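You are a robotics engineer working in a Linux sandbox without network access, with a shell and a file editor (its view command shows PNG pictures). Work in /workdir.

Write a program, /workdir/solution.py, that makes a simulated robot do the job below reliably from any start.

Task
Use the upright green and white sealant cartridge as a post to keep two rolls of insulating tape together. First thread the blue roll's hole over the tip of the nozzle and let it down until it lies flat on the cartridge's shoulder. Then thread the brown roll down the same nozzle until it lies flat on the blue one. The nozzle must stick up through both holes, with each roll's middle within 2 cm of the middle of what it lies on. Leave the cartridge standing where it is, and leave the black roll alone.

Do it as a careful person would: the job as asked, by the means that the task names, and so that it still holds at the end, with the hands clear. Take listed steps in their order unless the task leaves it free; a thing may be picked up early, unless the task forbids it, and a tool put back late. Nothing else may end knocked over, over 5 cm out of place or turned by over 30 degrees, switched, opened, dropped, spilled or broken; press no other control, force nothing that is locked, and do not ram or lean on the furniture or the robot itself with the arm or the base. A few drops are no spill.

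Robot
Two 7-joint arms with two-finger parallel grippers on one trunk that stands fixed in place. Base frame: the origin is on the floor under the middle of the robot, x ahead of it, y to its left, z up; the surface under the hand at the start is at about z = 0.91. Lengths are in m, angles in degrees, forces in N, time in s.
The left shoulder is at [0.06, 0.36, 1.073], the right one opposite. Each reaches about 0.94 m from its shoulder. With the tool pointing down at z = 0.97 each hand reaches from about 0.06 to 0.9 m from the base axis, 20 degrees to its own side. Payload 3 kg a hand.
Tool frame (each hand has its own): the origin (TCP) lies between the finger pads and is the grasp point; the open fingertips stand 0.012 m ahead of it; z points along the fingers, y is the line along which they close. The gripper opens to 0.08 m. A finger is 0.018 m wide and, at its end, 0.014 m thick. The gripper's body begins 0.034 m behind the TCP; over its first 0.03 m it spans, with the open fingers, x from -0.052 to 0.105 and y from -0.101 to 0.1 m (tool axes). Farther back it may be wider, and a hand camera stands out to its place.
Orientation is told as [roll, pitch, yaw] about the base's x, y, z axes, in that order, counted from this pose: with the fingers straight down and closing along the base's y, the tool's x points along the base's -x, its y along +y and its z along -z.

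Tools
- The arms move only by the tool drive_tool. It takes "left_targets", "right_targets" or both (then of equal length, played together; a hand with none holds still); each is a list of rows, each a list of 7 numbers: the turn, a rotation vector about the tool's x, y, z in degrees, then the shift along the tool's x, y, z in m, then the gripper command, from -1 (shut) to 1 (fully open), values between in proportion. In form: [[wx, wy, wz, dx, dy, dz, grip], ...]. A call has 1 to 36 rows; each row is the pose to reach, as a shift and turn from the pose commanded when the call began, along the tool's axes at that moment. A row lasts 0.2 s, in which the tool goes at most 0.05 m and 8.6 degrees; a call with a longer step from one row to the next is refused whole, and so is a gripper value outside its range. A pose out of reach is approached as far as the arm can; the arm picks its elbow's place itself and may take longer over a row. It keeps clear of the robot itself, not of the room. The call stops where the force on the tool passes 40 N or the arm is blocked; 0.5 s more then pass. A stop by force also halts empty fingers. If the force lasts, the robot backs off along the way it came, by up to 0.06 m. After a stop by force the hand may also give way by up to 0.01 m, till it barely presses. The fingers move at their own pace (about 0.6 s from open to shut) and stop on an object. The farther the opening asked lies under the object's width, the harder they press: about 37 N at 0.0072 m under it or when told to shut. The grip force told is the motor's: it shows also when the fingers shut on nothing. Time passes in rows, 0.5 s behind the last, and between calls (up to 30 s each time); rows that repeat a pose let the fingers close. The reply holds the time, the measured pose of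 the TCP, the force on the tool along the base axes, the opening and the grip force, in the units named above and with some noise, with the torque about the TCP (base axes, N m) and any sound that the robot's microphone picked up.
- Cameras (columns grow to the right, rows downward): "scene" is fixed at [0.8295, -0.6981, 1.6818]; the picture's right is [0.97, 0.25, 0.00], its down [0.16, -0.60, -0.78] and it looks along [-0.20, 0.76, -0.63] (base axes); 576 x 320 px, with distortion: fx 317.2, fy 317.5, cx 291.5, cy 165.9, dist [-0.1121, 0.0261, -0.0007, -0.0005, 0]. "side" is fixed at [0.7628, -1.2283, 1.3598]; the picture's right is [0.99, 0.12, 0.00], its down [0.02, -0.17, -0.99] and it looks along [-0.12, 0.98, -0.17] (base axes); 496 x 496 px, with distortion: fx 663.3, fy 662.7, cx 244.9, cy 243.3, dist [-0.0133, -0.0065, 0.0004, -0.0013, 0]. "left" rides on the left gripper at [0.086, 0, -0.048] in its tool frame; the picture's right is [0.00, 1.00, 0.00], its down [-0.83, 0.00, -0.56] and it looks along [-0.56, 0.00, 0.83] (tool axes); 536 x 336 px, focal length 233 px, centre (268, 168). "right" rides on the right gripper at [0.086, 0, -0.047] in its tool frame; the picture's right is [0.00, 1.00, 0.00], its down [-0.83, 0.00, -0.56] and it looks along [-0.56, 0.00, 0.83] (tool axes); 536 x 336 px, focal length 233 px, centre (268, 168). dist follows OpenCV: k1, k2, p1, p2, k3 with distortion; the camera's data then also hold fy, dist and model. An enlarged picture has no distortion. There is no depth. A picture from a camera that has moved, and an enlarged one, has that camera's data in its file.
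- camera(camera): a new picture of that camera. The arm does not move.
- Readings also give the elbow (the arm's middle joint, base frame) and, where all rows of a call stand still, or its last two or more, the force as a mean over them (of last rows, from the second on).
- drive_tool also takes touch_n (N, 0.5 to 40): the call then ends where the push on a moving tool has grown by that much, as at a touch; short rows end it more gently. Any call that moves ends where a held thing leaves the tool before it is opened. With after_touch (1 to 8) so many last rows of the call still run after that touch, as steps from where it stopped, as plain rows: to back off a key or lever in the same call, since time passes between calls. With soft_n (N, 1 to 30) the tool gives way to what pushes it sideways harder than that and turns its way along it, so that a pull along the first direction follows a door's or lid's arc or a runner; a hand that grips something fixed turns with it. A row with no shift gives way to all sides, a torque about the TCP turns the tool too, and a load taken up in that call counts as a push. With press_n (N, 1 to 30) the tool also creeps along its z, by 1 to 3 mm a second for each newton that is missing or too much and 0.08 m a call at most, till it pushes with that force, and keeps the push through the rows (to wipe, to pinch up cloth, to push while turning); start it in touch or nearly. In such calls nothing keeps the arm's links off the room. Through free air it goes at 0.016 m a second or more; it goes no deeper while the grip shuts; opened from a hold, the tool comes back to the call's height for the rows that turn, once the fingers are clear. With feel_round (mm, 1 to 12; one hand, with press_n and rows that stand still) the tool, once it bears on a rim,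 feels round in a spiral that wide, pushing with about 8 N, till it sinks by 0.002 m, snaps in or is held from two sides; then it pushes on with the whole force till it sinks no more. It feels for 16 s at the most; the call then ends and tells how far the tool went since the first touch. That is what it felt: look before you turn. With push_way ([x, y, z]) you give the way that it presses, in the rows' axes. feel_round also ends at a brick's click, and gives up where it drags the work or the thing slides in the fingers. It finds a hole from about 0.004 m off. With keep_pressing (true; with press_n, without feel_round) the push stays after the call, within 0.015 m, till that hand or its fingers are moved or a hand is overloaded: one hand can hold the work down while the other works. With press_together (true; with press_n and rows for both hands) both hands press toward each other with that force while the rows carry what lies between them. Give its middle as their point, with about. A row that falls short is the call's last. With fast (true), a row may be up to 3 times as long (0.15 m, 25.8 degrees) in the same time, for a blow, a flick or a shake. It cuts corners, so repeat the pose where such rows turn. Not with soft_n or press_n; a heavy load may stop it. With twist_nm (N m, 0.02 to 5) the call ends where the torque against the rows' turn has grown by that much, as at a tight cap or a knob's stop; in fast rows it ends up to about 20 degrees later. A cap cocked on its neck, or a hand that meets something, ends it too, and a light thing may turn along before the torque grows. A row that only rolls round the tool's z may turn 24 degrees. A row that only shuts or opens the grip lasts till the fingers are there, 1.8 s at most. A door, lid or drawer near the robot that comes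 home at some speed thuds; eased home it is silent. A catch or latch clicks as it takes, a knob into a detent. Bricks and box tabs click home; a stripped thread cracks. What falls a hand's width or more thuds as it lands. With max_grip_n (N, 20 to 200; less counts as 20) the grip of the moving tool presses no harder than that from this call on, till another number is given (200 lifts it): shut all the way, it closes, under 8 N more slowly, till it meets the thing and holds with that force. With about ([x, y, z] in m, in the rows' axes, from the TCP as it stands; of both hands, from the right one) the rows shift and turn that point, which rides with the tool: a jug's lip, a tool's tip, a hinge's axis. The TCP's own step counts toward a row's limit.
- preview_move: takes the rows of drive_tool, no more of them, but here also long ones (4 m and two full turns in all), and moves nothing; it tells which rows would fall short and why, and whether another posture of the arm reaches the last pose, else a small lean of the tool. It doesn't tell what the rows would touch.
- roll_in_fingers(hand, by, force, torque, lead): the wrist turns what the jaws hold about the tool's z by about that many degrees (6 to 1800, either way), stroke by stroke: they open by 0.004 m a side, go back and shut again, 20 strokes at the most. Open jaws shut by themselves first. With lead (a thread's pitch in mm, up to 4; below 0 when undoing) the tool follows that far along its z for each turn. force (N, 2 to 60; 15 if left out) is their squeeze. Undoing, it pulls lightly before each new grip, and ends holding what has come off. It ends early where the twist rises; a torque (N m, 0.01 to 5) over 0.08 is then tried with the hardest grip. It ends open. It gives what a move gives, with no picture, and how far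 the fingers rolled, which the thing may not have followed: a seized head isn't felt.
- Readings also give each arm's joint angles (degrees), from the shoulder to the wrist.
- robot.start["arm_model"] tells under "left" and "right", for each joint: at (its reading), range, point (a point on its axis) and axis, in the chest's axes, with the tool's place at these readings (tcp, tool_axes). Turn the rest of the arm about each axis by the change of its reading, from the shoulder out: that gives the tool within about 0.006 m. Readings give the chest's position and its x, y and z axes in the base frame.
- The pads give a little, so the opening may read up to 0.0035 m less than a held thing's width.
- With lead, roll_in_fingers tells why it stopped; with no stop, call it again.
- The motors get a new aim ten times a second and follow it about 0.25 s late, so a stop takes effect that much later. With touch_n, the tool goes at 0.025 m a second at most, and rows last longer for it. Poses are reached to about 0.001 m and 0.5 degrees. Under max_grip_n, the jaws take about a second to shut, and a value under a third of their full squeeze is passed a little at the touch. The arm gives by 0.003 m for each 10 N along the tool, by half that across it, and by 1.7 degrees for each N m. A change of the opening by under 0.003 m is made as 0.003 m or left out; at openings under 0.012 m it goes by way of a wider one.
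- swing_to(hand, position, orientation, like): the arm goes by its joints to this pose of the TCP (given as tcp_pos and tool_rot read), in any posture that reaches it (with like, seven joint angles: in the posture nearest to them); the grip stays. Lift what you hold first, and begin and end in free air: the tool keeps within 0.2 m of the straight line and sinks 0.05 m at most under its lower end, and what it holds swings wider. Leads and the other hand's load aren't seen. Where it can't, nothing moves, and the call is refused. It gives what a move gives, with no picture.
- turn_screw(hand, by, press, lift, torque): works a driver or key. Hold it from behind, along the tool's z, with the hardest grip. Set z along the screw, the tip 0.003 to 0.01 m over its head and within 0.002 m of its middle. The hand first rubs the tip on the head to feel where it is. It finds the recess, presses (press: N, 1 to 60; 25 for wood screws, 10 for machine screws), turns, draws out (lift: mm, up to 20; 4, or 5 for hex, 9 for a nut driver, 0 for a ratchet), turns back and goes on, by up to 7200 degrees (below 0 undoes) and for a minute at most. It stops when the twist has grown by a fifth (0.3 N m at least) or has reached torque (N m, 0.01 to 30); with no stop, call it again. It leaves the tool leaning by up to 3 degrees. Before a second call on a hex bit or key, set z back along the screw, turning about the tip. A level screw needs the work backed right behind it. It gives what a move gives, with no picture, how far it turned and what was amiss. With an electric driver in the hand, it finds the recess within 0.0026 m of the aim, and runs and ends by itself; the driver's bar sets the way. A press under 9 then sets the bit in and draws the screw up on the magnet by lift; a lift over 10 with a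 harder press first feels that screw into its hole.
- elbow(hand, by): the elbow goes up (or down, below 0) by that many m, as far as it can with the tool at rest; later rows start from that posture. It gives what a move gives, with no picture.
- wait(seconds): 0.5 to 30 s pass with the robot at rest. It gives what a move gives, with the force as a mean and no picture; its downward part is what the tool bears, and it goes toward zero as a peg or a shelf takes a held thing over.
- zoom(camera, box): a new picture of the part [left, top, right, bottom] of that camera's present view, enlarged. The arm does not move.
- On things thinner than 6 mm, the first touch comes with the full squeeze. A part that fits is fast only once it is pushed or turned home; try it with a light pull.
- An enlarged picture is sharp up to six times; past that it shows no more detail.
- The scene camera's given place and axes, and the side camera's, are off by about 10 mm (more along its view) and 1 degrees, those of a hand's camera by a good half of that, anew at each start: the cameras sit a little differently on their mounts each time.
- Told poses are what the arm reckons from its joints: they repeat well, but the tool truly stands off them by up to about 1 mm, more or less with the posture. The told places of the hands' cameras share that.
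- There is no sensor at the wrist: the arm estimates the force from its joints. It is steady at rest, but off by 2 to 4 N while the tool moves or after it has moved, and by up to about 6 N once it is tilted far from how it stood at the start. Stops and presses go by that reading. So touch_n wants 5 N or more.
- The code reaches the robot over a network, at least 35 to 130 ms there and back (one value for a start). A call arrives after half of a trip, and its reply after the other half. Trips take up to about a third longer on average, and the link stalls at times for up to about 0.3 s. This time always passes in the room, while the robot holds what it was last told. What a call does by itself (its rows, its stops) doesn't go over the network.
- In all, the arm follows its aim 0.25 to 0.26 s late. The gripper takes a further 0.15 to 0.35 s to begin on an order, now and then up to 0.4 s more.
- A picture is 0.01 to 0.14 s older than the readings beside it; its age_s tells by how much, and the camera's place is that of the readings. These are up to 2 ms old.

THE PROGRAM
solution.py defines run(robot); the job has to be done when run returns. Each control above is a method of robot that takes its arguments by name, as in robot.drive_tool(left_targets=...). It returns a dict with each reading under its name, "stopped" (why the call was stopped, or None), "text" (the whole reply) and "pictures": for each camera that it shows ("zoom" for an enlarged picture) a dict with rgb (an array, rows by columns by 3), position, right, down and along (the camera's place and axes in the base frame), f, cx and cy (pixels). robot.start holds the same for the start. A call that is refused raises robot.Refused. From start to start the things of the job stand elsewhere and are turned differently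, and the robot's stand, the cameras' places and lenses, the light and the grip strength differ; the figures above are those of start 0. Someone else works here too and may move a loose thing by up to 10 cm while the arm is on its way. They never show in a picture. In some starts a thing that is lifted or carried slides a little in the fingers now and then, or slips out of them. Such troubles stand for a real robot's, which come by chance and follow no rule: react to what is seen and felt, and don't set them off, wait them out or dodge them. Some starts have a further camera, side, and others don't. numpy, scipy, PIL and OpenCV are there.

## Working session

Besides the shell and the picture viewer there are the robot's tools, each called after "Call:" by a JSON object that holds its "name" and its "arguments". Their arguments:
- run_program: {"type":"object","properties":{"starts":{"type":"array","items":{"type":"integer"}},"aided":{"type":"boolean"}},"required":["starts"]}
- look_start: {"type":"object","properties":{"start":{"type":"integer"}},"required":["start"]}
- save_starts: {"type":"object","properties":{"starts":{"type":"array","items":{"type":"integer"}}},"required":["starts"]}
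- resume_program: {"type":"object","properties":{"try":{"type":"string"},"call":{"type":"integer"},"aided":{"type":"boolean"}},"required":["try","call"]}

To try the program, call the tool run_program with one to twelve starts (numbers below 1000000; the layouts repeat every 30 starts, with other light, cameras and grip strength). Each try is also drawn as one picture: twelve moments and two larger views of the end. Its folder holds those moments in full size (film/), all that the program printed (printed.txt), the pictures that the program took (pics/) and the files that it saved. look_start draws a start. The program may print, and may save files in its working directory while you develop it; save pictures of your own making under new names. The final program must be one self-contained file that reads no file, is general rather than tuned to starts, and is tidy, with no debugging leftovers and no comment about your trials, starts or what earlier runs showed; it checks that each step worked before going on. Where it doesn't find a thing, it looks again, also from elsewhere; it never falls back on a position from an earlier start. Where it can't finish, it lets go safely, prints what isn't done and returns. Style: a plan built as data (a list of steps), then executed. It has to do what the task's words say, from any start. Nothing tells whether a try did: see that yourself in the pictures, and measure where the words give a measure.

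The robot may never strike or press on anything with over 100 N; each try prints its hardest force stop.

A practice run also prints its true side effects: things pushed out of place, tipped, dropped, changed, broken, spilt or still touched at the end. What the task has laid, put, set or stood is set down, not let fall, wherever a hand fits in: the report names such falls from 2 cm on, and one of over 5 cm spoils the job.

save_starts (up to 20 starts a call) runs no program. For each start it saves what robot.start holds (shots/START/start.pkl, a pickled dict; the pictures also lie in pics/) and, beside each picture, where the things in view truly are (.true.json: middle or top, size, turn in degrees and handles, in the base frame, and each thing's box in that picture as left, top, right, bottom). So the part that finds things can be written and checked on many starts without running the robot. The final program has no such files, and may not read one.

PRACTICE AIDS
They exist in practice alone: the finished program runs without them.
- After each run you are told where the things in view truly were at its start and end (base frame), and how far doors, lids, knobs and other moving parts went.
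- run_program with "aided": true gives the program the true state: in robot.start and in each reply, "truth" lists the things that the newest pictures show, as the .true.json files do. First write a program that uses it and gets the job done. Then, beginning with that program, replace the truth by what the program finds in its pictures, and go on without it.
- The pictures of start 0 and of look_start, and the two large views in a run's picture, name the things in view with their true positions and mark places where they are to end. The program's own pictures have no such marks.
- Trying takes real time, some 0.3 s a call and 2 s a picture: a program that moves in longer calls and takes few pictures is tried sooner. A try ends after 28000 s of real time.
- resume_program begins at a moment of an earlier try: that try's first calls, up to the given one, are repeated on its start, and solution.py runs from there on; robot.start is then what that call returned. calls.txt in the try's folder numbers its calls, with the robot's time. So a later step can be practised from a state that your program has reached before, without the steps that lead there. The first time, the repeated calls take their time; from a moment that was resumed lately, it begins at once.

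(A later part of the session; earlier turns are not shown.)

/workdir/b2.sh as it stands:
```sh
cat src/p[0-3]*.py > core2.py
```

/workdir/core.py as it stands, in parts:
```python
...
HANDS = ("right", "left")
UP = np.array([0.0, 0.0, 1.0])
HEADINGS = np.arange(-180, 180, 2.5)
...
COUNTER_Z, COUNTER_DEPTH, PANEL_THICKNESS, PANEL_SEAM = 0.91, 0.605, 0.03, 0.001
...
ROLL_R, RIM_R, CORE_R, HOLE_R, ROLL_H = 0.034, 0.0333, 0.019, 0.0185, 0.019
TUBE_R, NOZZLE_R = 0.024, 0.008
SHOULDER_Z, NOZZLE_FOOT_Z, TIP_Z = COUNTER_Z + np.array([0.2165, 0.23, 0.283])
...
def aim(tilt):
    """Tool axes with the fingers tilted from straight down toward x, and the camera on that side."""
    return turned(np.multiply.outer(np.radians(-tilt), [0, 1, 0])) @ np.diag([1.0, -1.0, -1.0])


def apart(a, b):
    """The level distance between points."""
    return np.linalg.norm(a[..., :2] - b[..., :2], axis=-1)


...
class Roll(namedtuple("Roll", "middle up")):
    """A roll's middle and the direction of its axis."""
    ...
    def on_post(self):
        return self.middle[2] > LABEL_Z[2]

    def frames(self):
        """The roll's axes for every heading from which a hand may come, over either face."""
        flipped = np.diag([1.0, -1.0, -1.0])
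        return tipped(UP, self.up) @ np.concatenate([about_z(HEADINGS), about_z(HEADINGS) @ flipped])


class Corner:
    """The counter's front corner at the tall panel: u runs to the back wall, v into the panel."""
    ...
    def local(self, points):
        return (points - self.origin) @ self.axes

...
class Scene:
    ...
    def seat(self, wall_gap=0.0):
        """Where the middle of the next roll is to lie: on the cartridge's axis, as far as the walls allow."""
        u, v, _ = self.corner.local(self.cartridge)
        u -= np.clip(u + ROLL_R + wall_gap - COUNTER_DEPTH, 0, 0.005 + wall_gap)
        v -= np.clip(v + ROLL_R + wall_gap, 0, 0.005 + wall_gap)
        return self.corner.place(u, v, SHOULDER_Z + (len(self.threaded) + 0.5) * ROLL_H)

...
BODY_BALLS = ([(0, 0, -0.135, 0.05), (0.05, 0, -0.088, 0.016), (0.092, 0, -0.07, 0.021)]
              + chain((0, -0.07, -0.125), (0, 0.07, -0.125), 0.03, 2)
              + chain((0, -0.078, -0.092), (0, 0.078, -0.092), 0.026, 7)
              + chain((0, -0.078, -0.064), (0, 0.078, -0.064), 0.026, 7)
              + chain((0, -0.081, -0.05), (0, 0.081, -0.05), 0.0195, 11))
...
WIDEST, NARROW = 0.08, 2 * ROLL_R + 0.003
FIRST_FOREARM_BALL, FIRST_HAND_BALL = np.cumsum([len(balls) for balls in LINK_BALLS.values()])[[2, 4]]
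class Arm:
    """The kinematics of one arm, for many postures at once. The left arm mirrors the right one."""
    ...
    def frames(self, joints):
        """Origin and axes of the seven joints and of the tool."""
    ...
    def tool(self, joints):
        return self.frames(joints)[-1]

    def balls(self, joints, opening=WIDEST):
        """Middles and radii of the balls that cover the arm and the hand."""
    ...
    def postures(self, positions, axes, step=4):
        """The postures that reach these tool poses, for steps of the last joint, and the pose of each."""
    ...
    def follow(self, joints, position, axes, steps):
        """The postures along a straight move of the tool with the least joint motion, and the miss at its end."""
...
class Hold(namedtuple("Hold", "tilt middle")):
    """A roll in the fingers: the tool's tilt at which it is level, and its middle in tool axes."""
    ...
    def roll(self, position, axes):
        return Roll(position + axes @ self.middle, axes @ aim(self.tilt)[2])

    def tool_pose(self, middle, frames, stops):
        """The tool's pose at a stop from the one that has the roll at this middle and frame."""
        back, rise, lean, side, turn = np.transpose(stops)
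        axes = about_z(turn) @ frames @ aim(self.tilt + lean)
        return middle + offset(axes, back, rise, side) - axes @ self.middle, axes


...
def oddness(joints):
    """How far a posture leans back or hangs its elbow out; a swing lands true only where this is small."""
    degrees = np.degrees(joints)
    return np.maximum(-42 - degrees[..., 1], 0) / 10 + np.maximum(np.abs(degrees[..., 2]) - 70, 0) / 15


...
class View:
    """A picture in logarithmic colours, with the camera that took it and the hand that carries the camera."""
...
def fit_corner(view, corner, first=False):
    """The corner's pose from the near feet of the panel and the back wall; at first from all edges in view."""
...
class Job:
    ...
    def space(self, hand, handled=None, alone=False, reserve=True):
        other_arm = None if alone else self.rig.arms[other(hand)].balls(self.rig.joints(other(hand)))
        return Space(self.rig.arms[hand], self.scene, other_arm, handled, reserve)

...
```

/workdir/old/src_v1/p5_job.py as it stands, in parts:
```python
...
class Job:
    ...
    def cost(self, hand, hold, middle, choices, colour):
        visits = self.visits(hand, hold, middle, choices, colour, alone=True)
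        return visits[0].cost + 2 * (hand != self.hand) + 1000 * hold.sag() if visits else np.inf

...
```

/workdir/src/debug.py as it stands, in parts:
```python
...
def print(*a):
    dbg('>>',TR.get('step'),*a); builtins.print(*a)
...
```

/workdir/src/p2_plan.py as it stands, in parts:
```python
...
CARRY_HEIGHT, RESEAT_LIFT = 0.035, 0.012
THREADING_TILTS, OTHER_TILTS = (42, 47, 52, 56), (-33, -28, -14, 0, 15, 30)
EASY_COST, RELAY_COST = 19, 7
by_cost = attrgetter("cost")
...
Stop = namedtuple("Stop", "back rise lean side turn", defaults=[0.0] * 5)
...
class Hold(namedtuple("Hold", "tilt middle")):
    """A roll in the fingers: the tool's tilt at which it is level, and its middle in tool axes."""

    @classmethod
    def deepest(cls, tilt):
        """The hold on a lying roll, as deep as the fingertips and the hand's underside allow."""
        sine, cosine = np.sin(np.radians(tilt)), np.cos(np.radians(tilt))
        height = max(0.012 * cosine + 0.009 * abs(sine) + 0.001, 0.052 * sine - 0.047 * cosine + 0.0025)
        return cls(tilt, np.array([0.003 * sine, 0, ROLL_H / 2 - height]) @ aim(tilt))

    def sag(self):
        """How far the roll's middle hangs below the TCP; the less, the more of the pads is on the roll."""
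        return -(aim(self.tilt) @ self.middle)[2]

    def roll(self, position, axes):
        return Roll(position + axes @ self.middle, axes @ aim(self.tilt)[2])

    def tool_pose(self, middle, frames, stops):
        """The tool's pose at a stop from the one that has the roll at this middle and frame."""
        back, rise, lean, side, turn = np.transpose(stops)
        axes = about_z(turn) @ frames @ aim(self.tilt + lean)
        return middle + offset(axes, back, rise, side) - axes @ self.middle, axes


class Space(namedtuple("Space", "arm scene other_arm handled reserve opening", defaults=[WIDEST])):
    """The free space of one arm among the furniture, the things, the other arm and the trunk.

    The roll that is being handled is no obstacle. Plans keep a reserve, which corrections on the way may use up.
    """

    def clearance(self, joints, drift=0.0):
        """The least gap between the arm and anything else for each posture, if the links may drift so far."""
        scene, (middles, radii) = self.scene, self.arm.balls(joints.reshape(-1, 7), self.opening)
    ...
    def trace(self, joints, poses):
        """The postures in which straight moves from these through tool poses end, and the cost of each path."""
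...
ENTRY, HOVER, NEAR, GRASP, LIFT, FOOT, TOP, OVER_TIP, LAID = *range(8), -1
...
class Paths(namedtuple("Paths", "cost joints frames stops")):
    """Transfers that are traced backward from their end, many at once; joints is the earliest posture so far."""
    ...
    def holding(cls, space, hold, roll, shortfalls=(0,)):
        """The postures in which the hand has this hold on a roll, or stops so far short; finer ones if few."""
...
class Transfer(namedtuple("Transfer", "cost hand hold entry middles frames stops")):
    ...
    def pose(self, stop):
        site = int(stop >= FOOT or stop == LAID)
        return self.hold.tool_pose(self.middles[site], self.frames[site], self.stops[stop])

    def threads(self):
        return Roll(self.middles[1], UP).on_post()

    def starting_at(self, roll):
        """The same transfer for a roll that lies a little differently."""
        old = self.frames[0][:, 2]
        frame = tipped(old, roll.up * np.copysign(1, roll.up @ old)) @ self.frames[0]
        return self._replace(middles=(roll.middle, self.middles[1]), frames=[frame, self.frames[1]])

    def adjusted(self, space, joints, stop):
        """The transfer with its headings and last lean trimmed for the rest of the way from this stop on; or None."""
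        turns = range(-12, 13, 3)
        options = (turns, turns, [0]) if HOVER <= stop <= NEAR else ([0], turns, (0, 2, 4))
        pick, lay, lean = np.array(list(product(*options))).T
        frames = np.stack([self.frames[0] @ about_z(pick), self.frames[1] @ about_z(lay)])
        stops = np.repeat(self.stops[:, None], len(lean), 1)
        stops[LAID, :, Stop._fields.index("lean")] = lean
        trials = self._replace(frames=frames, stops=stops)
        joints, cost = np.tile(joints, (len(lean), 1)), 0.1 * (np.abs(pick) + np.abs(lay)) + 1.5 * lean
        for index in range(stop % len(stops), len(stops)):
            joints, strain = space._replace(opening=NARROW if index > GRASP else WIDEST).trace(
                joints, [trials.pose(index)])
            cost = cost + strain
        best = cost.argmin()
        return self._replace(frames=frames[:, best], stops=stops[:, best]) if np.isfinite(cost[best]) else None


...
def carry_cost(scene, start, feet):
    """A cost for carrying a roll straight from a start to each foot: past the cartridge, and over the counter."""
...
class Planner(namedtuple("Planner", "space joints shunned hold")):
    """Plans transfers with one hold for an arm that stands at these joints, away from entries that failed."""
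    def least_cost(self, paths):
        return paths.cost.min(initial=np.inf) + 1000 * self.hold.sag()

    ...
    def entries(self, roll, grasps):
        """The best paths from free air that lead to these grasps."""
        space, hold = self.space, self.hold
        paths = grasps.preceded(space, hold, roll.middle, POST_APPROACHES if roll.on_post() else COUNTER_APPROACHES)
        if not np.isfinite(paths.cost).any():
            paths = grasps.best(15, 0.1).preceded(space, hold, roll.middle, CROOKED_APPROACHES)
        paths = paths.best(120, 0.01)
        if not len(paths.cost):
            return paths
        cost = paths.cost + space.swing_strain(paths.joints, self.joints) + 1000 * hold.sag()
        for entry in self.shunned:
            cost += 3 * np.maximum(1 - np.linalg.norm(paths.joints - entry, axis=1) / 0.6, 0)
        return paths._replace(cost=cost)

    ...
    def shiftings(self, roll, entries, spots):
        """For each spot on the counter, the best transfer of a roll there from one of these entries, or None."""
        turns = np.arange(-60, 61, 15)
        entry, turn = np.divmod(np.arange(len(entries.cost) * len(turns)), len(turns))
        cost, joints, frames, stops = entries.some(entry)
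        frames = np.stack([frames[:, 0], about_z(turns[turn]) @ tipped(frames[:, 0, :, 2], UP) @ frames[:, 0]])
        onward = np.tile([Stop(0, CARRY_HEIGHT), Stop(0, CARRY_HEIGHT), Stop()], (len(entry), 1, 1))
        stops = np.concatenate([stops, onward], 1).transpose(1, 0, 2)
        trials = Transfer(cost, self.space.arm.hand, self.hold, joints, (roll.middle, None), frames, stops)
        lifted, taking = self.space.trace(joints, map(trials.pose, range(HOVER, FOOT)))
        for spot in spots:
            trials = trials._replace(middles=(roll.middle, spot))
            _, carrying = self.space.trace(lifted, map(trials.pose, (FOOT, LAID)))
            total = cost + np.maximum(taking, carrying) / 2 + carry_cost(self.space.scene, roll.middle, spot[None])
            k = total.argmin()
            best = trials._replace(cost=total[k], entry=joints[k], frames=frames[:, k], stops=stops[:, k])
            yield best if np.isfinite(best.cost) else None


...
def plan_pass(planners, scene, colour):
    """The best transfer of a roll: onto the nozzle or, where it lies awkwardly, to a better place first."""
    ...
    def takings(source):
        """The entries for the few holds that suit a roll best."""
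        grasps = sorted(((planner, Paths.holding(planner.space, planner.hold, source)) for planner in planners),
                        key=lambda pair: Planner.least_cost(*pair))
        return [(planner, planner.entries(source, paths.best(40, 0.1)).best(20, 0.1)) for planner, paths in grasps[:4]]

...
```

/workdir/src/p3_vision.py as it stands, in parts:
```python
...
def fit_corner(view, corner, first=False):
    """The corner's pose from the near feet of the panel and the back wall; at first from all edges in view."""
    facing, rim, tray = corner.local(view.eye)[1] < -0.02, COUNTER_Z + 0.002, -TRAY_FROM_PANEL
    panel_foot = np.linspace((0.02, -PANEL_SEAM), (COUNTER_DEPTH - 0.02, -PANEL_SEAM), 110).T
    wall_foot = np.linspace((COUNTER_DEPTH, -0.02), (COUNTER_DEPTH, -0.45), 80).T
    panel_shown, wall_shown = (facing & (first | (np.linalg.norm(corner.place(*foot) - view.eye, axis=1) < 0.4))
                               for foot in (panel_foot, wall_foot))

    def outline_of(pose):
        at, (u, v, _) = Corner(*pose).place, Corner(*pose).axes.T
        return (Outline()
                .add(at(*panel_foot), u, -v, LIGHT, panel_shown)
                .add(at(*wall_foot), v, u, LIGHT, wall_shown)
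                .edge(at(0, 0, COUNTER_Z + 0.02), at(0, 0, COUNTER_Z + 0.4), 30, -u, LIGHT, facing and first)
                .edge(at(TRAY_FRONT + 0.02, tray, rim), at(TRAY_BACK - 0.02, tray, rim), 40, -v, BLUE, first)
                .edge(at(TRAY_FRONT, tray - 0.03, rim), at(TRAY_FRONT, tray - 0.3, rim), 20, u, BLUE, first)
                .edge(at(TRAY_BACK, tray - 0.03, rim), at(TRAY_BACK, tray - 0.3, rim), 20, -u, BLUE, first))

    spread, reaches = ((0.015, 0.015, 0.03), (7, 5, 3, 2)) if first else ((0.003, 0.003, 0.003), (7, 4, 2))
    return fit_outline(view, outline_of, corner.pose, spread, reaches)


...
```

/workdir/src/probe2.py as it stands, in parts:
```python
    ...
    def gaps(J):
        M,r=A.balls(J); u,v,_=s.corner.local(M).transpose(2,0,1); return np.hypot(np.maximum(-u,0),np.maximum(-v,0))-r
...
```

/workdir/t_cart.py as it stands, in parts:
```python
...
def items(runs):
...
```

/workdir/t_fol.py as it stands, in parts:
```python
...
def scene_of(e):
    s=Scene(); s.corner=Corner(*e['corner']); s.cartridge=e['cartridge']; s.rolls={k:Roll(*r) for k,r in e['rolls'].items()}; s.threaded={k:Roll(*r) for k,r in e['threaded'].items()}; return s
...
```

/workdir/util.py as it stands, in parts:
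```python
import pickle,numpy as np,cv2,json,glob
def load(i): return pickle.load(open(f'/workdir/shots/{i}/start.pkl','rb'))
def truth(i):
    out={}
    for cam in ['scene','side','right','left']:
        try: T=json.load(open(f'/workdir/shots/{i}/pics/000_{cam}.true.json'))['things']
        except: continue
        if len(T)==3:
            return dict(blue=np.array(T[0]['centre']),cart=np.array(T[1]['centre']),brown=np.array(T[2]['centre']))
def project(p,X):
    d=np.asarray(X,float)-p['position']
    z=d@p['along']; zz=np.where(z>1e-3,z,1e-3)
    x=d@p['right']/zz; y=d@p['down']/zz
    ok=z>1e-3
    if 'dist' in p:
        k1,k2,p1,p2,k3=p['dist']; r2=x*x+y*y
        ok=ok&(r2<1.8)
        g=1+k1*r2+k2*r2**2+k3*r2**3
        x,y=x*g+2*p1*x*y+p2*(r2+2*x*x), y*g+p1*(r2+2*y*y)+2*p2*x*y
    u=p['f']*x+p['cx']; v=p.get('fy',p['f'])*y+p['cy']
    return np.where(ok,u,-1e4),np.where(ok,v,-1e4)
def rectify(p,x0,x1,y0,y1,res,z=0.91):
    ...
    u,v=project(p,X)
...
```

```bash
cd /workdir && export OMP_NUM_THREADS=1 && sh b2.sh && head -20 t_fol.py && cat > t_cor2.py <<'E'
import pickle,glob,sys,core2
from t_fol import *
np.set_printoptions(precision=1,suppress=True,linewidth=220)
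def views(d):
    out=[]
    for k,e in enumerate(pickle.load(open(d+'/log.pkl','rb'))[:30]):
        if e['tool'] and e['corner'] is not None and e['step']!='survey':
            s=scene_of(e); v=View(e['picture'],e['tool'],e['mount']); v.screening_rolls=list(s.threaded.values())+[r for r in s.rolls.values() if r.on_post()]
            if e['held']:
                if v.eye[2]>SHOULDER_Z or e['step']!='thread': continue
                v.screening_rolls.append(Hold(*e['hold']).roll(*v.tool[:2]))
            v.cartridge=s.cartridge; out.append((k,e,s,v))
    return out
_fo=core2.fit_outline
def variant(spread,reaches):
    def f(v,c):
        core2.fit_outline=lambda view,o,g,s,r,*a:_fo(view,o,g,spread,reaches,*a)
        try: return core2.fit_corner(v,c)
        finally: core2.fit_outline=_fo
    return f
V={'old':variant((.003,.003,.003),(7,4,2)),'w20':variant((.003,.003,.003),(20,12,7,4,2)),'w20s6':variant((.006,.006,.006),(20,12,7,4,2))}
res={n:[] for n in V}
for d in sorted(sum((glob.glob('runs/%s_*'%a) for a in sys.argv[1:]),[])):
    W=views(d)
    first=next((i for i,w in enumerate(W) if w[1]['step']=='thread'),len(W)-1)
    c0=W[0][2].corner; cart=W[first][2].cartridge; line=d[5:]
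    def track(f,c,upto):
        for k,e,s,v in W[:upto+1]:
            p,sh=f(v,c)
            if sh>=.5: c=Corner(*p)
        return (np.array([COUNTER_DEPTH,0])-c.local(cart)[:2])*1000
    ref=track(V['w20'],c0,len(W)); line+=' ref %s'%ref
    for n,f in V.items():
        E=[track(f,Corner(*(c0.pose+[*(c0.axes@[du,dv,0])[:2],0])),first)-ref for du,dv in((0,0),(.008,.012),(-.008,-.012))]
        res[n].append((ref,E)); line+=' | %s %s'%(n,np.array(E).ravel().round())
    print(line,flush=True)
for n in V:
    ref=np.array([r for r,_ in res[n]]); E=np.abs([e for _,e in res[n]])
    for ax in(0,1):
        m=ref[:,ax]<130; print(n,'axis',ax,m.sum(),np.percentile(E[m][:,:,ax],[50,90,100],axis=0).T.ravel())
E
timeout 550 python3 t_cor2.py 025 026 021 022
```

```text
import pickle,glob,sys
from core2 import *
np.set_printoptions(precision=1,suppress=True,linewidth=200)
def scene_of(e):
    s=Scene(); s.corner=Corner(*e['corner']); s.cartridge=e['cartridge']; s.rolls={k:Roll(*r) for k,r in e['rolls'].items()}; s.threaded={k:Roll(*r) for k,r in e['threaded'].items()}; return s
if __name__=='__main__':
  rows=[]
  for d in sorted(sum((glob.glob('runs/%s_*'%a) for a in sys.argv[1:]),[])):
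    for k,e in enumerate(pickle.load(open(d+'/log.pkl','rb'))[:60]):
        c=e['subject']
        if e['step'] in('approach','inspect') and e['tool'] and c in e['rolls']:
            s=scene_of(e); v=View(e['picture'],e['tool'],e['mount']); v.screening_rolls=list(s.threaded.values()); v.cartridge=s.cartridge
            f=fit_roll(v,s.rolls[c],c); cc=counter_colour(v,s.corner); m=silhouette_match(v,*f.values,c,cc)
            o='brown' if c=='blue' else 'blue'
            wrong=max([silhouette_match(v,*s.rolls[n],c,cc) for n in s.rolls if n!=c],default=0)
            rows.append((m,f.share,wrong,d[5:],k,e['step'],c))
  print(len(rows))
  for key,sg in ((0,1),(1,1),(2,-1)):
    print()
    for r in sorted(rows,key=lambda r:sg*r[key])[:10]: print('%.2f %.2f %.2f'%r[:3],*r[3:])
021_start12 ref [367.2  32.7] | old [-0.  0.  8. 18. -8.  0.] | w20 [-0.  0.  8.  0. -8.  0.] | w20s6 [-0.  0.  8.  0. -8.  0.]
021_start16 ref [496.6 286.7] | old [ -1.  -9.   8.  -0.  -9. -29.] | w20 [ 0.  0.  8.  0. -8.  0.] | w20s6 [-0. -0.  8. -0. -8.  0.]
021_start17 ref [338.1 176.2] | old [ 0.  0. -1. 20. -0. -0.] | w20 [ 0.  0. -1.  1. -0. -0.] | w20s6 [-0. -0. -0. -0. -0. -0.]
021_start18 ref [417.8  70.5] | old [-0. 12.  8. 24. -8.  1.] | w20 [-0.  1.  8. 24. -8.  1.] | w20s6 [ 0.  1.  8.  1. -8.  1.]
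021_start19 ref [462.  195.5] | old [ 0.  0.  8. -0. -8. -0.] | w20 [ 0.  0.  8. -0. -8. -0.] | w20s6 [ 0.  0.  8. -0. -8. -0.]
021_start20 ref [139.2 288.7] | old [ -1.  -0.   7.  12.  -9. -12.] | w20 [ -1.  -0.   7.  12.  -9. -12.] | w20s6 [ -1.  -0.   7.  12.  -9. -12.]
021_start21 ref [126.6 196.4] | old [ -0.   0.   5.   0.  -5. -24.] | w20 [-0.  0.  1.  0. -1. -0.] | w20s6 [-1.  0. -0.  0. -1. -0.]
021_start22 ref [285.3  31.7] | old [ -0.   0.   8.  -0.  -8. -21.] | w20 [ 0.  0.  8. -0. -8. -0.] | w20s6 [-0. -0.  8. -0. -8. -0.]
021_start23 ref [569.4 179.9] | old [  0.  -0.   1.   0.  -9. -16.] | w20 [ 0.  0.  1.  0. -0. -0.] | w20s6 [ 0.  0.  0.  0. -0.  0.]
021_start24 ref [506.7 258.7] | old [  0.   3.   7.   3.  -9. -13.] | w20 [ 0.  3.  7.  3. -7.  3.] | w20s6 [ 2.  2. 10.  2. -6.  2.]
021_start25 ref [398.3  98.6] | old [ 0.  0.  8. 12. -8.  0.] | w20 [ 0.  0.  8.  0. -8.  0.] | w20s6 [ 0.  0.  8.  0. -8.  0.]
021_start26 ref [552.  346.4] | old [ -0.  -0.   0.  19. -17.   0.] | w20 [ 0.  0.  0.  0. -4.  0.] | w20s6 [ 0. -0.  0. -0.  0. -0.]
022_start18 ref [417.3  71.1] | old [ 0. -1.  8. 15. -8. -1.] | w20 [ 0. -1.  8. -1. -8. -1.] | w20s6 [ 0. -1.  8. -1. -8. -1.]
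022_start20 ref [136.4 288.4] | old [  0.   0.   8.  12.  -8. -12.] | w20 [  0.   0.   8.  12.  -8. -12.] | w20s6 [  0.   0.   8.  12.  -8. -12.]
022_start22 ref [277.1  32.1] | old [  0.  -0.   8.  -0.  -8. -21.] | w20 [ 0.  0.  8. -0. -8.  0.] | w20s6 [-0.  0.  8. -0. -8.  0.]
022_start27 ref [493.3 208.9] | old [ 0.  0.  8. -0. -8. -0.] | w20 [ 0.  0.  8. -0. -8. -0.] | w20s6 [-0. -0.  8. -0. -8. -0.]
022_start28 ref [327.9 190.6] | old [-0. -0.  8. 16. -8.  0.] | w20 [ 0.  0.  8.  0. -8.  0.] | w20s6 [ 0.  0.  8.  0. -8.  0.]
022_start29 ref [443.6 294. ] | old [  0.   0.   8.  12.  -8. -12.] | w20 [  0.   0.   8.  12.  -8. -12.] | w20s6 [  0.   0.   8.  12.  -8. -12.]
022_start36 ref [331.7 254.8] | old [  0.  -0.   1.  11.  -1. -12.] | w20 [  0.   0.  12.  12.  -1. -12.] | w20s6 [  1.   1.   0.  13.   1. -11.]
022_start49 ref [448.9 202.6] | old [-0.  4. 12.  4. -1.  3.] | w20 [-0.  4. 12.  4. -3.  3.] | w20s6 [-1.  4. -1.  4. -1.  4.]
022_start66 ref [338.  256.6] | old [  0.   0.  -0.  11.   0. -10.] | w20 [ 0.  0. -0. 11. -2. -3.] | w20s6 [-0.  1.  0.  3.  1. -1.]
022_start79 ref [457.4 204.2] | old [ -0.  -8.   8.  -8. -11. -27.] | w20 [-0. -8.  8. -8. -8. -8.] | w20s6 [-0. -8.  8. -8. -8. -8.]
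025_start200 ref [133.7 283.6] | old [  0.   0.   8.  12.  -8. -12.] | w20 [  0.   0.   8.  12.  -8. -12.] | w20s6 [  0.   0.   8.  12.  -8. -12.]
025_start201 ref [124.5 194.8] | old [  1.   1.   5.  11. -10. -10.] | w20 [1. 1. 2. 1. 0. 1.] | w20s6 [1. 1. 1. 1. 1. 1.]
025_start202 ref [279.6  32.1] | old [  0.  -0.   8.  -0.  -8. -25.] | w20 [ 0. -0.  8. -0. -8. -0.] | w20s6 [-0. -0.  8. -0. -8. -0.]
025_start203 ref [570.3 186.9] | old [-11.  -0.  -0.   0. -19. -15.] | w20 [ 0.  0.  0.  0. -1. -0.] | w20s6 [ 0. -0.  0. -0.  0. -0.]
025_start204 ref [511.4 260.2] | old [-0. -1.  9. 16. -8. -1.] | w20 [-0. -1.  8. -1. -8. -1.] | w20s6 [-1. -1.  7. -1. -9. -1.]
025_start205 ref [408.4 100.9] | old [  0.  -1.   8.  11.  -8. -13.] | w20 [ 0. -1.  8. -1. -8. -1.] | w20s6 [-0. -1.  8. -1. -8. -1.]
025_start206 ref [559.5 349.8] | old [  0.  -0.  -1.  13. -15.  -0.] | w20 [ 0.  0.  0.  0. -1. -0.] | w20s6 [ 1. -0.  1. -0.  1. -0.]
025_start207 ref [485.3 206.1] | old [  1.   8.   8.   8.  -8. -18.] | w20 [  0.   0.   8.   8.  -8. -18.] | w20s6 [ 5.  3. 13.  3. -3.  3.]
025_start208 ref [318.5 186.8] | old [-0.  0.  8. 17. -8.  0.] | w20 [-0.  0.  8.  0. -8.  0.] | w20s6 [-0.  0.  8.  0. -8.  0.]
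025_start209 ref [433.5 297.5] | old [  0.   0.   8.  12.  -8. -12.] | w20 [  0.   0.   8.  12.  -8. -12.] | w20s6 [  0.   0.   8.  12.  -8. -12.]
025_start210 ref [157.2 194.6] | old [ -1.  -1.   2.   8. -14. -16.] | w20 [ -1.  -1.   3.  -1. -15.  -5.] | w20s6 [ 2. -1.  3. -1.  2. -1.]
025_start211 ref [362.9 228.3] | old [ -0.   0.   8.  11.  -8. -13.] | w20 [ 0.  0.  8. -0. -8.  0.] | w20s6 [ 1.  0.  8.  0. -8.  0.]
026_start212 ref [441.2  29.6] | old [ -0.   1.   8.   1.  -8. -10.] | w20 [-0.  1.  8.  1. -8.  0.] | w20s6 [ 0.  0.  8.  0. -8.  0.]
026_start213 ref [126.  100.3] | old [  0.   0.   1.   0.  -9. -17.] | w20 [0. 0. 0. 0. 0. 0.] | w20s6 [ 0. -0.  0. -0.  0. -0.]
026_start214 ref [160.5 128.6] | old [ 0.  0. 14. 20. -1.  0.] | w20 [ 0.  0. 14. 20. -1.  0.] | w20s6 [-1.  0. -1.  0. -2.  0.]
026_start215 ref [282.5  74.2] | old [  0.  -1.   8.  -1.  -8. -26.] | w20 [ 0. -1.  8. -1. -8. -1.] | w20s6 [-0. -1.  8. -1. -8. -1.]
026_start216 ref [327.8 255.8] | old [ -0.   0.   1.   0. -25.  -9.] | w20 [ 0.  0. -2. -0.  1. -0.] | w20s6 [ 1. -0.  1.  0.  1. -0.]
026_start217 ref [ 43.  261.3] | old [ -9.   1.   0.  -1. -19. -14.] | w20 [-0.  1.  0. -1. -0.  2.] | w20s6 [ 0. -1.  0. -1.  0. -1.]
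026_start218 ref [255.2  40.4] | old [  0.   0.   1.   0. -15. -15.] | w20 [0. 0. 1. 0. 0. 0.] | w20s6 [0. 0. 0. 0. 0. 0.]
026_start219 ref [271.9  69.3] | old [ 0.  0.  8. 15. -8.  0.] | w20 [ 0.  0.  8.  0. -8.  0.] | w20s6 [-0.  0.  8.  0. -8.  0.]
026_start220 ref [434.6 330.1] | old [ 0.  0.  9. 17. -7. -0.] | w20 [ 0.  0.  8.  0. -7. -0.] | w20s6 [-1. -0.  6. -0. -9. -0.]
026_start221 ref [208.2  36.3] | old [ -8.  12.  -0.  24. -16.   1.] | w20 [-1.  1. -1.  1. -1.  1.] | w20s6 [-1.  1. -1.  1. -1.  1.]
026_start222 ref [352.7  34. ] | old [-0.  0.  8.  0. -8.  0.] | w20 [-0.  0.  8.  0. -8.  0.] | w20s6 [-0.  0.  8.  0. -8.  0.]
026_start223 ref [206.5  84.4] | old [-1. -3.  5. 13. -2. -3.] | w20 [-1. -3. -1. -3. -2. -3.] | w20s6 [-1. -3. -1. -3. -2. -3.]
old axis 0 4 [ 0.7  6.8  9.3  2.8  5.4  5.5  9.6 16.4 19. ]
old axis 1 17 [ 0.2  6.7 12.5 11.2 21.7 24.5  2.9 22.7 25.6]
w20 axis 0 4 [0.2 0.9 1.1 0.6 1.7 2.1 0.2 0.9 1.1]
w20 axis 1 17 [ 0.2  1.1  2.9  0.4  9.8 24.3  0.3  1.1  2.9]
w20s6 axis 0 4 [0.6 0.9 1.  0.4 1.1 1.4 0.5 0.9 1. ]
w20s6 axis 1 17 [0.3 1.1 2.9 0.3 1.1 2.9 0.3 1.1 2.9]
```

```bash
cd /workdir && export OMP_NUM_THREADS=1 && mkdir -p old/src_v2 && cp src/*.py old/src_v2/ && python3 - <<'E'
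import re
def sub(path, a, b):
    s=open(path).read(); assert s.count(a)==1,(path,a,s.count(a)); open(path,'w').write(s.replace(a,b))
sub('src/p3_vision.py','''    spread, reaches = ((0.015, 0.015, 0.03), (7, 5, 3, 2)) if first else ((0.003, 0.003, 0.003), (7, 4, 2))
''','''    spread, reaches = ((0.015, 0.015, 0.03), (7, 5, 3, 2)) if first else ((0.006, 0.006, 0.006), (20, 12, 7, 4, 2))
''')
P='src/p2_plan.py'
sub(P,'''THREADING_TILTS, OTHER_TILTS = (42, 47, 52, 56), (-33, -28, -14, 0, 15, 30)
''','''THREADING_TILTS, SHIFTING_TILTS, HOOKING_TILTS = (42, 47, 52, 56), (-14, 0, 15, 30), (-15, 0, 15)
''')
sub(P,'''    def sag(self):''','''    @classmethod
    def hooking(cls, tilt, side):
        """The open hand with the finger on this side in the hole of a lying roll, to slide it along the counter."""
        return cls(tilt, cls.deepest(tilt).middle + np.array([0, side * (WIDEST / 2 + 0.007), -0.004]) @ aim(tilt))

    def hooks(self):
        return abs(self.middle[1]) > HOLE_R

    def suits(self, roll):
        return not self.hooks() or roll.middle[2] < COUNTER_Z + 0.6 * ROLL_H

    def sag(self):''')
sub(P,'''class Space(namedtuple(''','''HOLDS = ([Hold.deepest(tilt) for tilt in THREADING_TILTS + SHIFTING_TILTS]
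         + [Hold.hooking(tilt, side) for tilt in HOOKING_TILTS for side in (1, -1)])


class Space(namedtuple(''')
sub(P,'''    def starting_at(self, roll):''','''    def kind(self):
        if self.threads():
            return "thread" if len(self.stops) > OVER_TIP else "reseat"
        return "slide" if self.hold.hooks() else "shift"

    def starting_at(self, roll):''')
sub(P,'''            joints, strain = space._replace(opening=NARROW if index > GRASP else WIDEST).trace(
                joints, [trials.pose(index)])
''','''            opening = WIDEST if index <= GRASP or self.hold.hooks() else NARROW
            joints, strain = space._replace(opening=opening).trace(joints, [trials.pose(index)])
''')
sub(P,'''        turns = np.arange(-60, 61, 15)
''','''        scene, turns = self.space.scene, np.arange(-60, 61, 15)
''')
sub(P,'''        onward = np.tile([Stop(0, CARRY_HEIGHT), Stop(0, CARRY_HEIGHT), Stop()], (len(entry), 1, 1))
        stops = np.concatenate([stops, onward], 1).transpose(1, 0, 2)
''','''        lift = Stop() if self.hold.hooks() else Stop(0, CARRY_HEIGHT)
        stops = np.concatenate([stops, np.tile([lift, lift, Stop()], (len(entry), 1, 1))], 1).transpose(1, 0, 2)
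''')
sub(P,'''        for spot in spots:
            trials = trials._replace(middles=(roll.middle, spot))
''','''        for spot in spots:
            room = scene.room(np.linspace(roll.middle, spot, 24), self.space.handled)
            if self.hold.hooks() and room.min() < min(room[0] - 0.001, 0.015):
                yield None
                continue
            trials = trials._replace(middles=(roll.middle, spot))
''')
sub(P,'''carry_cost(self.space.scene, roll.middle, spot[None])''','''carry_cost(scene, roll.middle, spot[None])''')
sub(P,'''        grasps = sorted(((planner, Paths.holding(planner.space, planner.hold, source)) for planner in planners),
                        key=lambda pair: Planner.least_cost(*pair))
''','''        grasps = sorted(((planner, Paths.holding(planner.space, planner.hold, source)) for planner in planners
                         if planner.hold.suits(source)), key=lambda pair: Planner.least_cost(*pair))
''')
E
sh b2.sh && cat > t_pass.py <<'E'
from t_plan import *
def describe(b,s,col):
    if not b: return 'None'
    hd=lambda f:np.degrees(np.arctan2(f[1,0],f[0,0]))
    sp=Space(Arm(b.hand),s,None,col,True); q=b.entry[None]; gaps=[]
    for k in range(1,len(b.stops)):
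        P,_=sp.arm.follow(q,*b.pose(k),12); q=P[:,-1]; gaps.append(sp.clearance(P).min()*1000)
    return '%s %s%d cost %.1f %.0f>%.0f %s gap %.0f'%(b.kind(),b.hand[0],b.hold.tilt,b.cost,hd(b.frames[0]),hd(b.frames[1]),'' if b.threads() else b.middles[1][:2]*100,min(gaps))
def solve(i,s,st):
    for col in('blue','brown'):
      for n in range(3):
        t=time.time()
        b=plan_pass([Planner(Space(Arm(h),s,None,col,True),np.radians(st[h+'_joint angles']),[],H) for h in HANDS for H in HOLDS],s,col)
        print(i,col,describe(b,s,col),'%.0fs'%(time.time()-t),flush=True)
        if not b or b.threads(): break
        s.rolls[col]=Roll(b.middles[1],UP)
      s.threaded[col]=Roll(s.seat(),UP); del s.rolls[col]
if __name__=='__main__':
  for i in map(int,sys.argv[1:]): solve(i,scene_of(i),load(i))
E
(timeout 550 python3 t_pass.py 6 36 24 > /tmp/a.txt &  timeout 550 python3 t_pass.py 19 27 28 22 > /tmp/b.txt; wait); cat /tmp/a.txt /tmp/b.txt
```

```text
6 blue None 5s
6 brown thread r52 cost 16.2 -53>0  gap 11 5s
19 blue None 13s
19 brown thread l52 cost 11.4 42>32  gap 18 6s
27 blue shift l-14 cost 11.4 -110>-125 [70. 14.] gap 14 28s
27 blue thread l52 cost 16.4 35>18  gap 16 4s
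27 brown thread l52 cost 15.0 -15>32  gap 18 4s
28 blue thread l56 cost 27.8 -5>-12  gap 18 1s
28 brown thread l56 cost 29.9 -20>-18  gap 20 1s
22 blue thread l52 cost 15.2 75>75  gap 11 3s
22 brown shift l0 cost 6.6 118>102 [62.  7.] gap 19 10s
22 brown thread l52 cost 18.8 -15>75  gap 11 2sTraceback (most recent call last):
  File "/workdir/t_pass.py", line 19, in <module>
    for i in map(int,sys.argv[1:]): solve(i,scene_of(i),load(i))
                                            ~~~~~~~~^^^
  File "/workdir/t_plan.py", line 5, in scene_of
    T=truth(i); s=Scene(); s.corner=Corner(*feas.room(i).pose); s.cartridge=np.array([*T['cart'][:2],.91])
                                            ~~~~~~~~~^^^
  File "/workdir/feas.py", line 5, in room
    P=np.array(RM[i]['p']); m=np.median(P,0) if len(P) else None
               ~~^^^
KeyError: 36
```

```bash
cd /workdir && export OMP_NUM_THREADS=1 && cat > t_hook.py <<'E'
from t_plan import *
for i in map(int,sys.argv[1:]):
    s=scene_of(i); r=s.rolls['blue']; print(i,'roll',r.middle*1000,'cart',s.cartridge*1000,'corner',s.corner.pose*[1000,1000,57.3],'black',s.rolls['black'].middle*1000)
    for h in HANDS:
        A=Arm(h); sp=Space(A,s,None,'blue',True)
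        for tilt in (-45,-38,-33,-25,-15,0,15,30,40,50):
            line='%s %3d'%(h[0],tilt)
            for H in (Hold.deepest(tilt),Hold.hooking(tilt,1),Hold.hooking(tilt,-1)):
                fr=r.frames()[:len(HEADINGS)]; q,pose=A.postures(*H.tool_pose(r.middle,fr,np.zeros((len(fr),5))),2)
                if not len(q): line+=' | unreachable'.ljust(62); continue
                g=sp.clearance(q); c=sp.strain(q[:,None])
                k=c.argmin() if np.isfinite(c.min()) else g.argmax()
                line+=(' | c%4.1f g%4.0f h%4.0f %s'%(c[k],g[k]*1000,HEADINGS[pose[k]],np.degrees(q[k]).round().astype(int))).ljust(62)
            print(line)
E
python3 t_hook.py 6 19
```

```text
6 roll [881.  48. 920.] cart [671. -40. 910.] corner [397. 211.  -0.] black [ 856. -106.  920.]
r -45 | c inf g -46 h-178 [ 47  91 -77  30  63  40  23]             | c inf g -28 h-155 [ 53  92 -82  38  96  40 -15]             | c inf g -22 h 150 [-132  -88  105   29   37   59   63]     
r -38 | c inf g -47 h-152 [25 77  3 29 -2 36 -1]                    | c inf g -41 h-148 [-133  -85  115   32   79   45  -21]      | c inf g -40 h 158 [ 47  87 -77  31  49  58  49]            
r -33 | unreachable                                                 | c inf g -46 h-118 [ 27  72  -3  33  28  51 -49]             | c inf g -46 h-172 [ 35  77 -33  32  25  44  15]            
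r -25 | unreachable                                                 | unreachable                                                 | unreachable                                                
r -15 | unreachable                                                 | unreachable                                                 | unreachable                                                
r   0 | unreachable                                                 | unreachable                                                 | unreachable                                                
r  15 | unreachable                                                 | unreachable                                                 | unreachable                                                
r  30 | unreachable                                                 | unreachable                                                 | unreachable                                                
r  40 | c inf g -46 h  40 [-149  -78  163   29   37   38 -209]      | c inf g -32 h -25 [-135  -98   67   27   84   66 -129]      | c inf g -37 h  28 [  46   85  -60   31   70   40 -193]     
r  50 | c inf g -37 h  -5 [-133  -97   86   28   69   42 -143]      | c inf g -11 h -30 [-127  -99   76   36   66   60 -121]      | c inf g -23 h  20 [  53   95  -86   37   95   34 -187]     
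l -45 | c inf g -21 h 135 [-126  -88   98   62  124   60  -65]      | c inf g -17 h-168 [ 49  62 -42  74  12  18  39]             | c inf g -17 h 128 [ 54  67 -56  69 102  51 -79]            
l -38 | c inf g  -6 h 140 [  53   99 -101   59  131   68  -49]      | c inf g  -3 h 160 [-127  -96   84   60  117   58  -31]      | c inf g  -2 h 122 [ 58  97 -99  67 135  80 -67]            
l -33 | c13.1 g   3 h 135 [ 48  94 -97  51 123  71 -51]             | c inf g  -0 h 160 [-130  -96   82   55  114   63  -27]      | c 7.3 g   4 h 118 [ 54  83 -82  60 111  75 -73]            
l -25 | c inf g -18 h 150 [-137  -95   76   40  115   73  -27]      | c inf g  -9 h 170 [ 46  91 -94  47  99  68 -11]             | c inf g  -2 h 112 [-132  -91   83   50  118   86  -69]     
l -15 | unreachable                                                 | unreachable                                                 | unreachable                                                
l   0 | unreachable                                                 | unreachable                                                 | unreachable                                                
l  15 | unreachable                                                 | unreachable                                                 | unreachable                                                
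l  30 | c inf g -23 h -28 [-130  -98   75   51  120   69 -209]      | c 5.0 g   8 h -68 [-129  -83   98   55  109   79  105]      | c inf g   1 h -20 [-132  -93   84   50  109   65 -205]     
l  40 | c inf g -11 h -45 [ 48  76 -62  57  98  52 117]             | c inf g  -1 h -55 [-121  -95   84   68  133   76  113]      | c inf g  -4 h -18 [  55   98  -97   62  119   56 -209]     
l  50 | c inf g  -4 h -35 [-128  -73  123   63  107   36  113]      | c inf g  -5 h -48 [ 64  96 -92  74 142  66 113]             | c 9.8 g   1 h  15 [  51   63  -45   76    4   15 -129]     
19 roll [735. 123. 920.] cart [598. -34. 910.] corner [453. 159.  -0.] black [ 840. -134.  920.]
r -45 | c inf g -21 h -82 [-120  -83  100   59  123   90  -97]      | c inf g -17 h -62 [  58   92  -97   59  138  113 -107]      | c inf g -17 h-172 [ 73  59 -48  88  41  11  11]            
r -38 | c inf g  -6 h -75 [ 54  92 -98  46 135  98 -93]             | c inf g  -2 h -55 [  53   89  -95   47  128  111 -111]      | c inf g  -2 h -98 [  55   95 -102   49  138   85  -75]     
r -33 | c12.5 g   4 h -72 [ 38  70 -28  36  60  77 -93]             | c 8.8 g   5 h -52 [  41   66  -35   43   63   90 -113]      | c11.4 g   3 h -98 [ 34  66 -12  42  44  58 -71]            
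r -25 | c11.3 g   4 h -75 [ 23  68  20  37   6  69 -77]             | c10.2 g   4 h -48 [  28   64    3   40   21   83 -107]      | c11.4 g   5 h-102 [ 32  69  -6  35  27  61 -57]            
r -15 | c inf g  -1 h -90 [ 18  69  38  40 -24  68 -51]             | c inf g  -1 h -42 [  19   65   31   42  -13   80 -101]      | c11.9 g   3 h-122 [ 23  67  21  39 -14  62 -23]            
r   0 | unreachable                                                 | c inf g  -4 h -68 [-159  -59 -151   53  -26   73  -67]      | c inf g -12 h 138 [   6   94  108   50 -105  102   97]     
r  15 | c inf g -17 h  90 [-128  -97   60   39  133   97  111]      | c inf g  -7 h  48 [  19   62   26   50  -21   57 -189]      | c inf g  -1 h 138 [ 19  65  31  42 -13  80  79]            
r  30 | c inf g -21 h  90 [ 63  83 -82  57 109  84  95]             | c inf g -12 h  72 [ 59  88 -89  50 115  78 113]             | c 9.6 g   6 h 130 [ 40  68 -33  39  59  90  67]            
r  40 | c inf g  -7 h 108 [-129  -90   86   42  133   97   85]      | c inf g  -3 h  82 [-125  -98   75   51  145   86  105]      | c 7.7 g   4 h 122 [ 54  81 -79  50 112 105  67]            
r  50 | c inf g  -6 h 100 [-125  -74  118   57  111   85   77]      | c inf g  -8 h  85 [-130  -72  128   52  104   69   87]      | c inf g   0 h 125 [ 8 71 42 44 11 79 79]                   
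l -45 | c inf g -26 h-158 [ 86  72 -71 106  63  23  19]             | c inf g -23 h -70 [-127  -91   81   36   58  119  115]      | c inf g -17 h-170 [ 71  50 -51 107  19   5  35]            
l -38 | c inf g -17 h-120 [ 48  42 -27  89 -25  54 103]             | c inf g -22 h-102 [ 48  39 -24  90 -24  67 117]             | c inf g -10 h-165 [-120  -42  139  103   -7   16   55]     
l -33 | c inf g -10 h-128 [ 55  42 -36  93 -13  45  89]             | c inf g -13 h-105 [ 54  39 -33  93 -14  60 109]             | c inf g  -8 h-162 [-126  -40  146  100   -8   23   55]     
l -25 | c inf g -18 h-130 [-126  -41  144   93   -1   45   77]      | c inf g  -7 h-110 [-120  -39  139   98   -1   53   95]      | c inf g -14 h-168 [ 52  39 -32  98   6  29  37]            
l -15 | c inf g -22 h -78 [ 48  51 -39  73  18  73 115]             | c inf g -13 h -22 [  46   58  -43   59   33   89 -193]      | c inf g -14 h -72 [ 47  73 -67  49  48  90 111]            
l   0 | c inf g -22 h-108 [ 65  68 -74  81  65  79  63]             | c inf g -12 h  42 [-129  -60  128   66   45   73 -135]      | c inf g  -8 h-125 [-127  -64  121   64   53   77   55]     
l  15 | c inf g -21 h 120 [ 48  56 -44  67  25  80 -51]             | c inf g -15 h 102 [ 46  68 -56  51  37  85 -71]             | c inf g -13 h 158 [-134  -58  137   59   33   89  -13]     
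l  30 | c inf g -18 h  50 [-121  -44  138   94   -2   43 -101]      | c inf g  -9 h  20 [-127  -41  146   97   -3   27 -127]      | c inf g -21 h  62 [  77   52  -63  101   19   50 -103]     
l  40 | c inf g -19 h  62 [ 46  42 -24  86 -29  58 -73]             | c inf g -11 h  12 [-110  -49  129  104   22   13 -147]      | c inf g -24 h 112 [-124  -91   80   43   63  117  -65]     
l  50 | c inf g -26 h-108 [-13  49  30  80  30  67  67]             | c inf g  -9 h  12 [  74   54  -55  108   12    2 -133]      | c inf g -26 h -30 [ -55   96   86  107 -123   43 -145]     
```

```bash
cd /workdir && export OMP_NUM_THREADS=1 && cat > t_hook2.py <<'E'
from t_plan import *
def parts(sp,q):
    s=sp.scene; m,r=sp.arm.balls(q); m=m[0]; u,v,z=s.corner.local(m).T; n=np.arange(len(r))
    out=lambda *o:np.sqrt(sum(np.maximum(a,0)**2 for a in o))
    pan=out(-u,-v,v-.03)-r; cart=out(apart(m,s.cartridge)-TUBE_R,z-SHOULDER_Z)-r; cnt=out(-u,z-COUNTER_Z)-r
    nb=FIRST_HAND_BALL+len(BODY_BALLS)
    return 'panel arm %.0f hand %.0f cart %.0f counter %.0f'%tuple(1000*np.array([pan[:FIRST_HAND_BALL].min(),pan[FIRST_HAND_BALL:].min(),cart.min(),cnt[:nb].min()]))
for i,h in((6,'left'),(19,'right')):
    s=scene_of(i); r=s.rolls['blue']
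    if i==6: s.corner=Corner(.399,.2145,0)
    A=Arm(h); sp=Space(A,s,None,'blue',True)
    for tilt in (-36,-33,-30,24,28,32,36,40,44):
        for name,H in (('rim',Hold.deepest(tilt)),('h+',Hold.hooking(tilt,1)),('h-',Hold.hooking(tilt,-1))):
            if name!='rim': H=H._replace(middle=H.middle+np.array([0,0,-.003])@aim(tilt))
            fr=r.frames()[:len(HEADINGS)]; q,pose=A.postures(*H.tool_pose(r.middle,fr,np.zeros((len(fr),5))),2)
            if not len(q): continue
            c=sp.strain(q[:,None])+.3*oddness(q)
            if not np.isfinite(c.min()): continue
            k=c.argmin(); print(i,tilt,name,'c%4.1f h%4.0f %s'%(c[k],HEADINGS[pose[k]],np.degrees(q[k]).round().astype(int)),parts(sp,q[k]),'n',np.isfinite(c).sum())
E
python3 t_hook2.py
```

```text
6 -36 h- c 6.6 h 120 [ 53  74 -67  62 100  65 -75] panel arm 5 hand 60 cart 4 counter 5 n 8
6 -33 rim c11.6 h 135 [ 48  87 -85  50 110  66 -53] panel arm 2 hand 38 cart 2 counter 4 n 4
6 -33 h+ c12.2 h 158 [ 49  89 -87  53 104  59 -31] panel arm 9 hand 2 cart 2 counter 11 n 2
6 -33 h- c 6.5 h 118 [ 54  82 -81  60 110  75 -73] panel arm 9 hand 63 cart 5 counter 11 n 12
6 -30 h- c 4.2 h 112 [ 51  82 -81  55 108  78 -75] panel arm 11 hand 56 cart 9 counter 17 n 20
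6 24 h+ c13.7 h -70 [ 47  88 -92  47 113  85 109] panel arm 2 hand 80 cart 2 counter 49 n 2
6 28 h+ c 5.7 h -70 [ 49  85 -86  52 110  82 105] panel arm 8 hand 72 cart 9 counter 47 n 12
6 32 h+ c 4.7 h -65 [ 52  79 -76  58 105  74 105] panel arm 8 hand 65 cart 9 counter 46 n 18
6 36 h+ c 7.3 h -60 [ 53  74 -67  62 100  65 105] panel arm 5 hand 60 cart 4 counter 44 n 8
19 -36 h+ c 9.4 h -55 [  53   82  -83   46  112  106 -113] panel arm 60 hand 23 cart 4 counter 5 n 10
19 -36 h- c10.1 h -95 [ 38  69 -24  40  60  62 -77] panel arm 46 hand 25 cart 5 counter 5 n 6
19 -33 rim c12.5 h -72 [ 38  70 -28  36  60  77 -93] panel arm 41 hand 11 cart 6 counter 4 n 8
19 -33 h+ c 8.9 h -52 [  42   67  -36   43   65   90 -113] panel arm 52 hand 19 cart 5 counter 11 n 14
19 -33 h- c11.4 h -98 [ 34  66 -13  42  45  58 -71] panel arm 41 hand 25 cart 3 counter 11 n 18
19 -30 rim c11.3 h -72 [ 34  69 -14  34  45  75 -89] panel arm 37 hand 11 cart 6 counter 10 n 13
19 -30 h+ c 9.8 h -50 [  41   68  -35   39   61   91 -113] panel arm 46 hand 15 cart 6 counter 17 n 7
19 -30 h- c11.6 h -98 [ 39  72 -29  34  56  65 -69] panel arm 33 hand 22 cart 6 counter 17 n 16
19 24 h- c10.9 h 132 [25 63 10 41 14 82 75] panel arm 46 hand 7 cart 4 counter 49 n 10
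19 28 h- c10.5 h 130 [ 33  63 -10  42  36  84  71] panel arm 47 hand 10 cart 3 counter 47 n 12
19 32 h- c 9.5 h 130 [ 48  85 -89  37 115 108  67] panel arm 52 hand 15 cart 9 counter 46 n 16
19 36 h- c 8.6 h 128 [ 50  83 -84  41 114 107  67] panel arm 62 hand 19 cart 7 counter 44 n 10
19 40 h- c 7.8 h 122 [ 54  80 -78  50 111 105  67] panel arm 71 hand 21 cart 4 counter 42 n 6
19 44 h- c 9.8 h 120 [ 55  79 -75  54 112 104  67] panel arm 82 hand 26 cart 5 counter 39 n 2
```

```bash
cd /workdir && export OMP_NUM_THREADS=1 && python3 - <<'E'
def sub(path, a, b, n=1):
    s=open(path).read(); assert s.count(a)==n,(path,a,s.count(a)); open(path,'w').write(s.replace(a,b))
P='src/p2_plan.py'
sub(P,'''THREADING_TILTS, SHIFTING_TILTS, HOOKING_TILTS = (42, 47, 52, 56), (-14, 0, 15, 30), (-15, 0, 15)
EASY_COST, RELAY_COST = 19, 7
''','''THREADING_TILTS, SHIFTING_TILTS, HOOKING_TILTS = (42, 47, 52, 56), (-33, -28, -14, 0, 15, 30), (-30, 0, 30, 33)
EASY_COST, RELAY_COST, HOOKING_COST = 19, 7, 8
''')
sub(P,'''        return cls(tilt, cls.deepest(tilt).middle + np.array([0, side * (WIDEST / 2 + 0.007), -0.004]) @ aim(tilt))
''','''        shift = np.array([0.003 * np.sin(np.radians(tilt)), side * (WIDEST / 2 + 0.007), -0.006])
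        return cls(tilt, cls.deepest(tilt).middle + shift @ aim(tilt))
''')
sub(P,'''    def sag(self):
        """How far the roll's middle hangs below the TCP; the less, the more of the pads is on the roll."""
        return -(aim(self.tilt) @ self.middle)[2]
''','''    def cost(self):
        """The farther the roll's middle hangs below the TCP, the less of the pads is on the roll."""
        return HOOKING_COST if self.hooks() else -1000 * (aim(self.tilt) @ self.middle)[2]
''')
sub(P,'1000 * self.hold.sag()','self.hold.cost()')
sub(P,'1000 * hold.sag()','hold.cost()')
E
sh b2.sh; (timeout 550 python3 t_pass.py 6 24 > /tmp/a.txt &  timeout 550 python3 t_pass.py 19 27 22 > /tmp/b.txt; wait); cat /tmp/a.txt /tmp/b.txt
```

```text
6 blue slide l-30 cost 38.7 115>55 [77. -3.] gap 1 92s
6 blue thread r52 cost 18.1 100>115  gap 10 5s
6 brown thread r52 cost 16.2 -53>0  gap 11 5s
24 blue thread l52 cost 19.6 78>28  gap 16 5s
24 brown thread l47 cost 16.9 -110>-98  gap 15 7s
19 blue slide r-30 cost 42.4 -50>-65 [77.  9.] gap 1 124s
19 blue thread r56 cost 24.6 98>112  gap 3 5s
19 brown thread l52 cost 11.4 42>32  gap 18 6s
27 blue shift l-14 cost 11.4 -110>-125 [70. 14.] gap 14 31s
27 blue thread l52 cost 16.4 35>18  gap 16 4s
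27 brown thread l52 cost 15.0 -15>32  gap 18 4s
22 blue thread l52 cost 15.2 75>75  gap 11 3s
22 brown shift l0 cost 6.6 118>102 [62.  7.] gap 19 12s
22 brown thread l52 cost 18.8 -15>75  gap 11 2s
```

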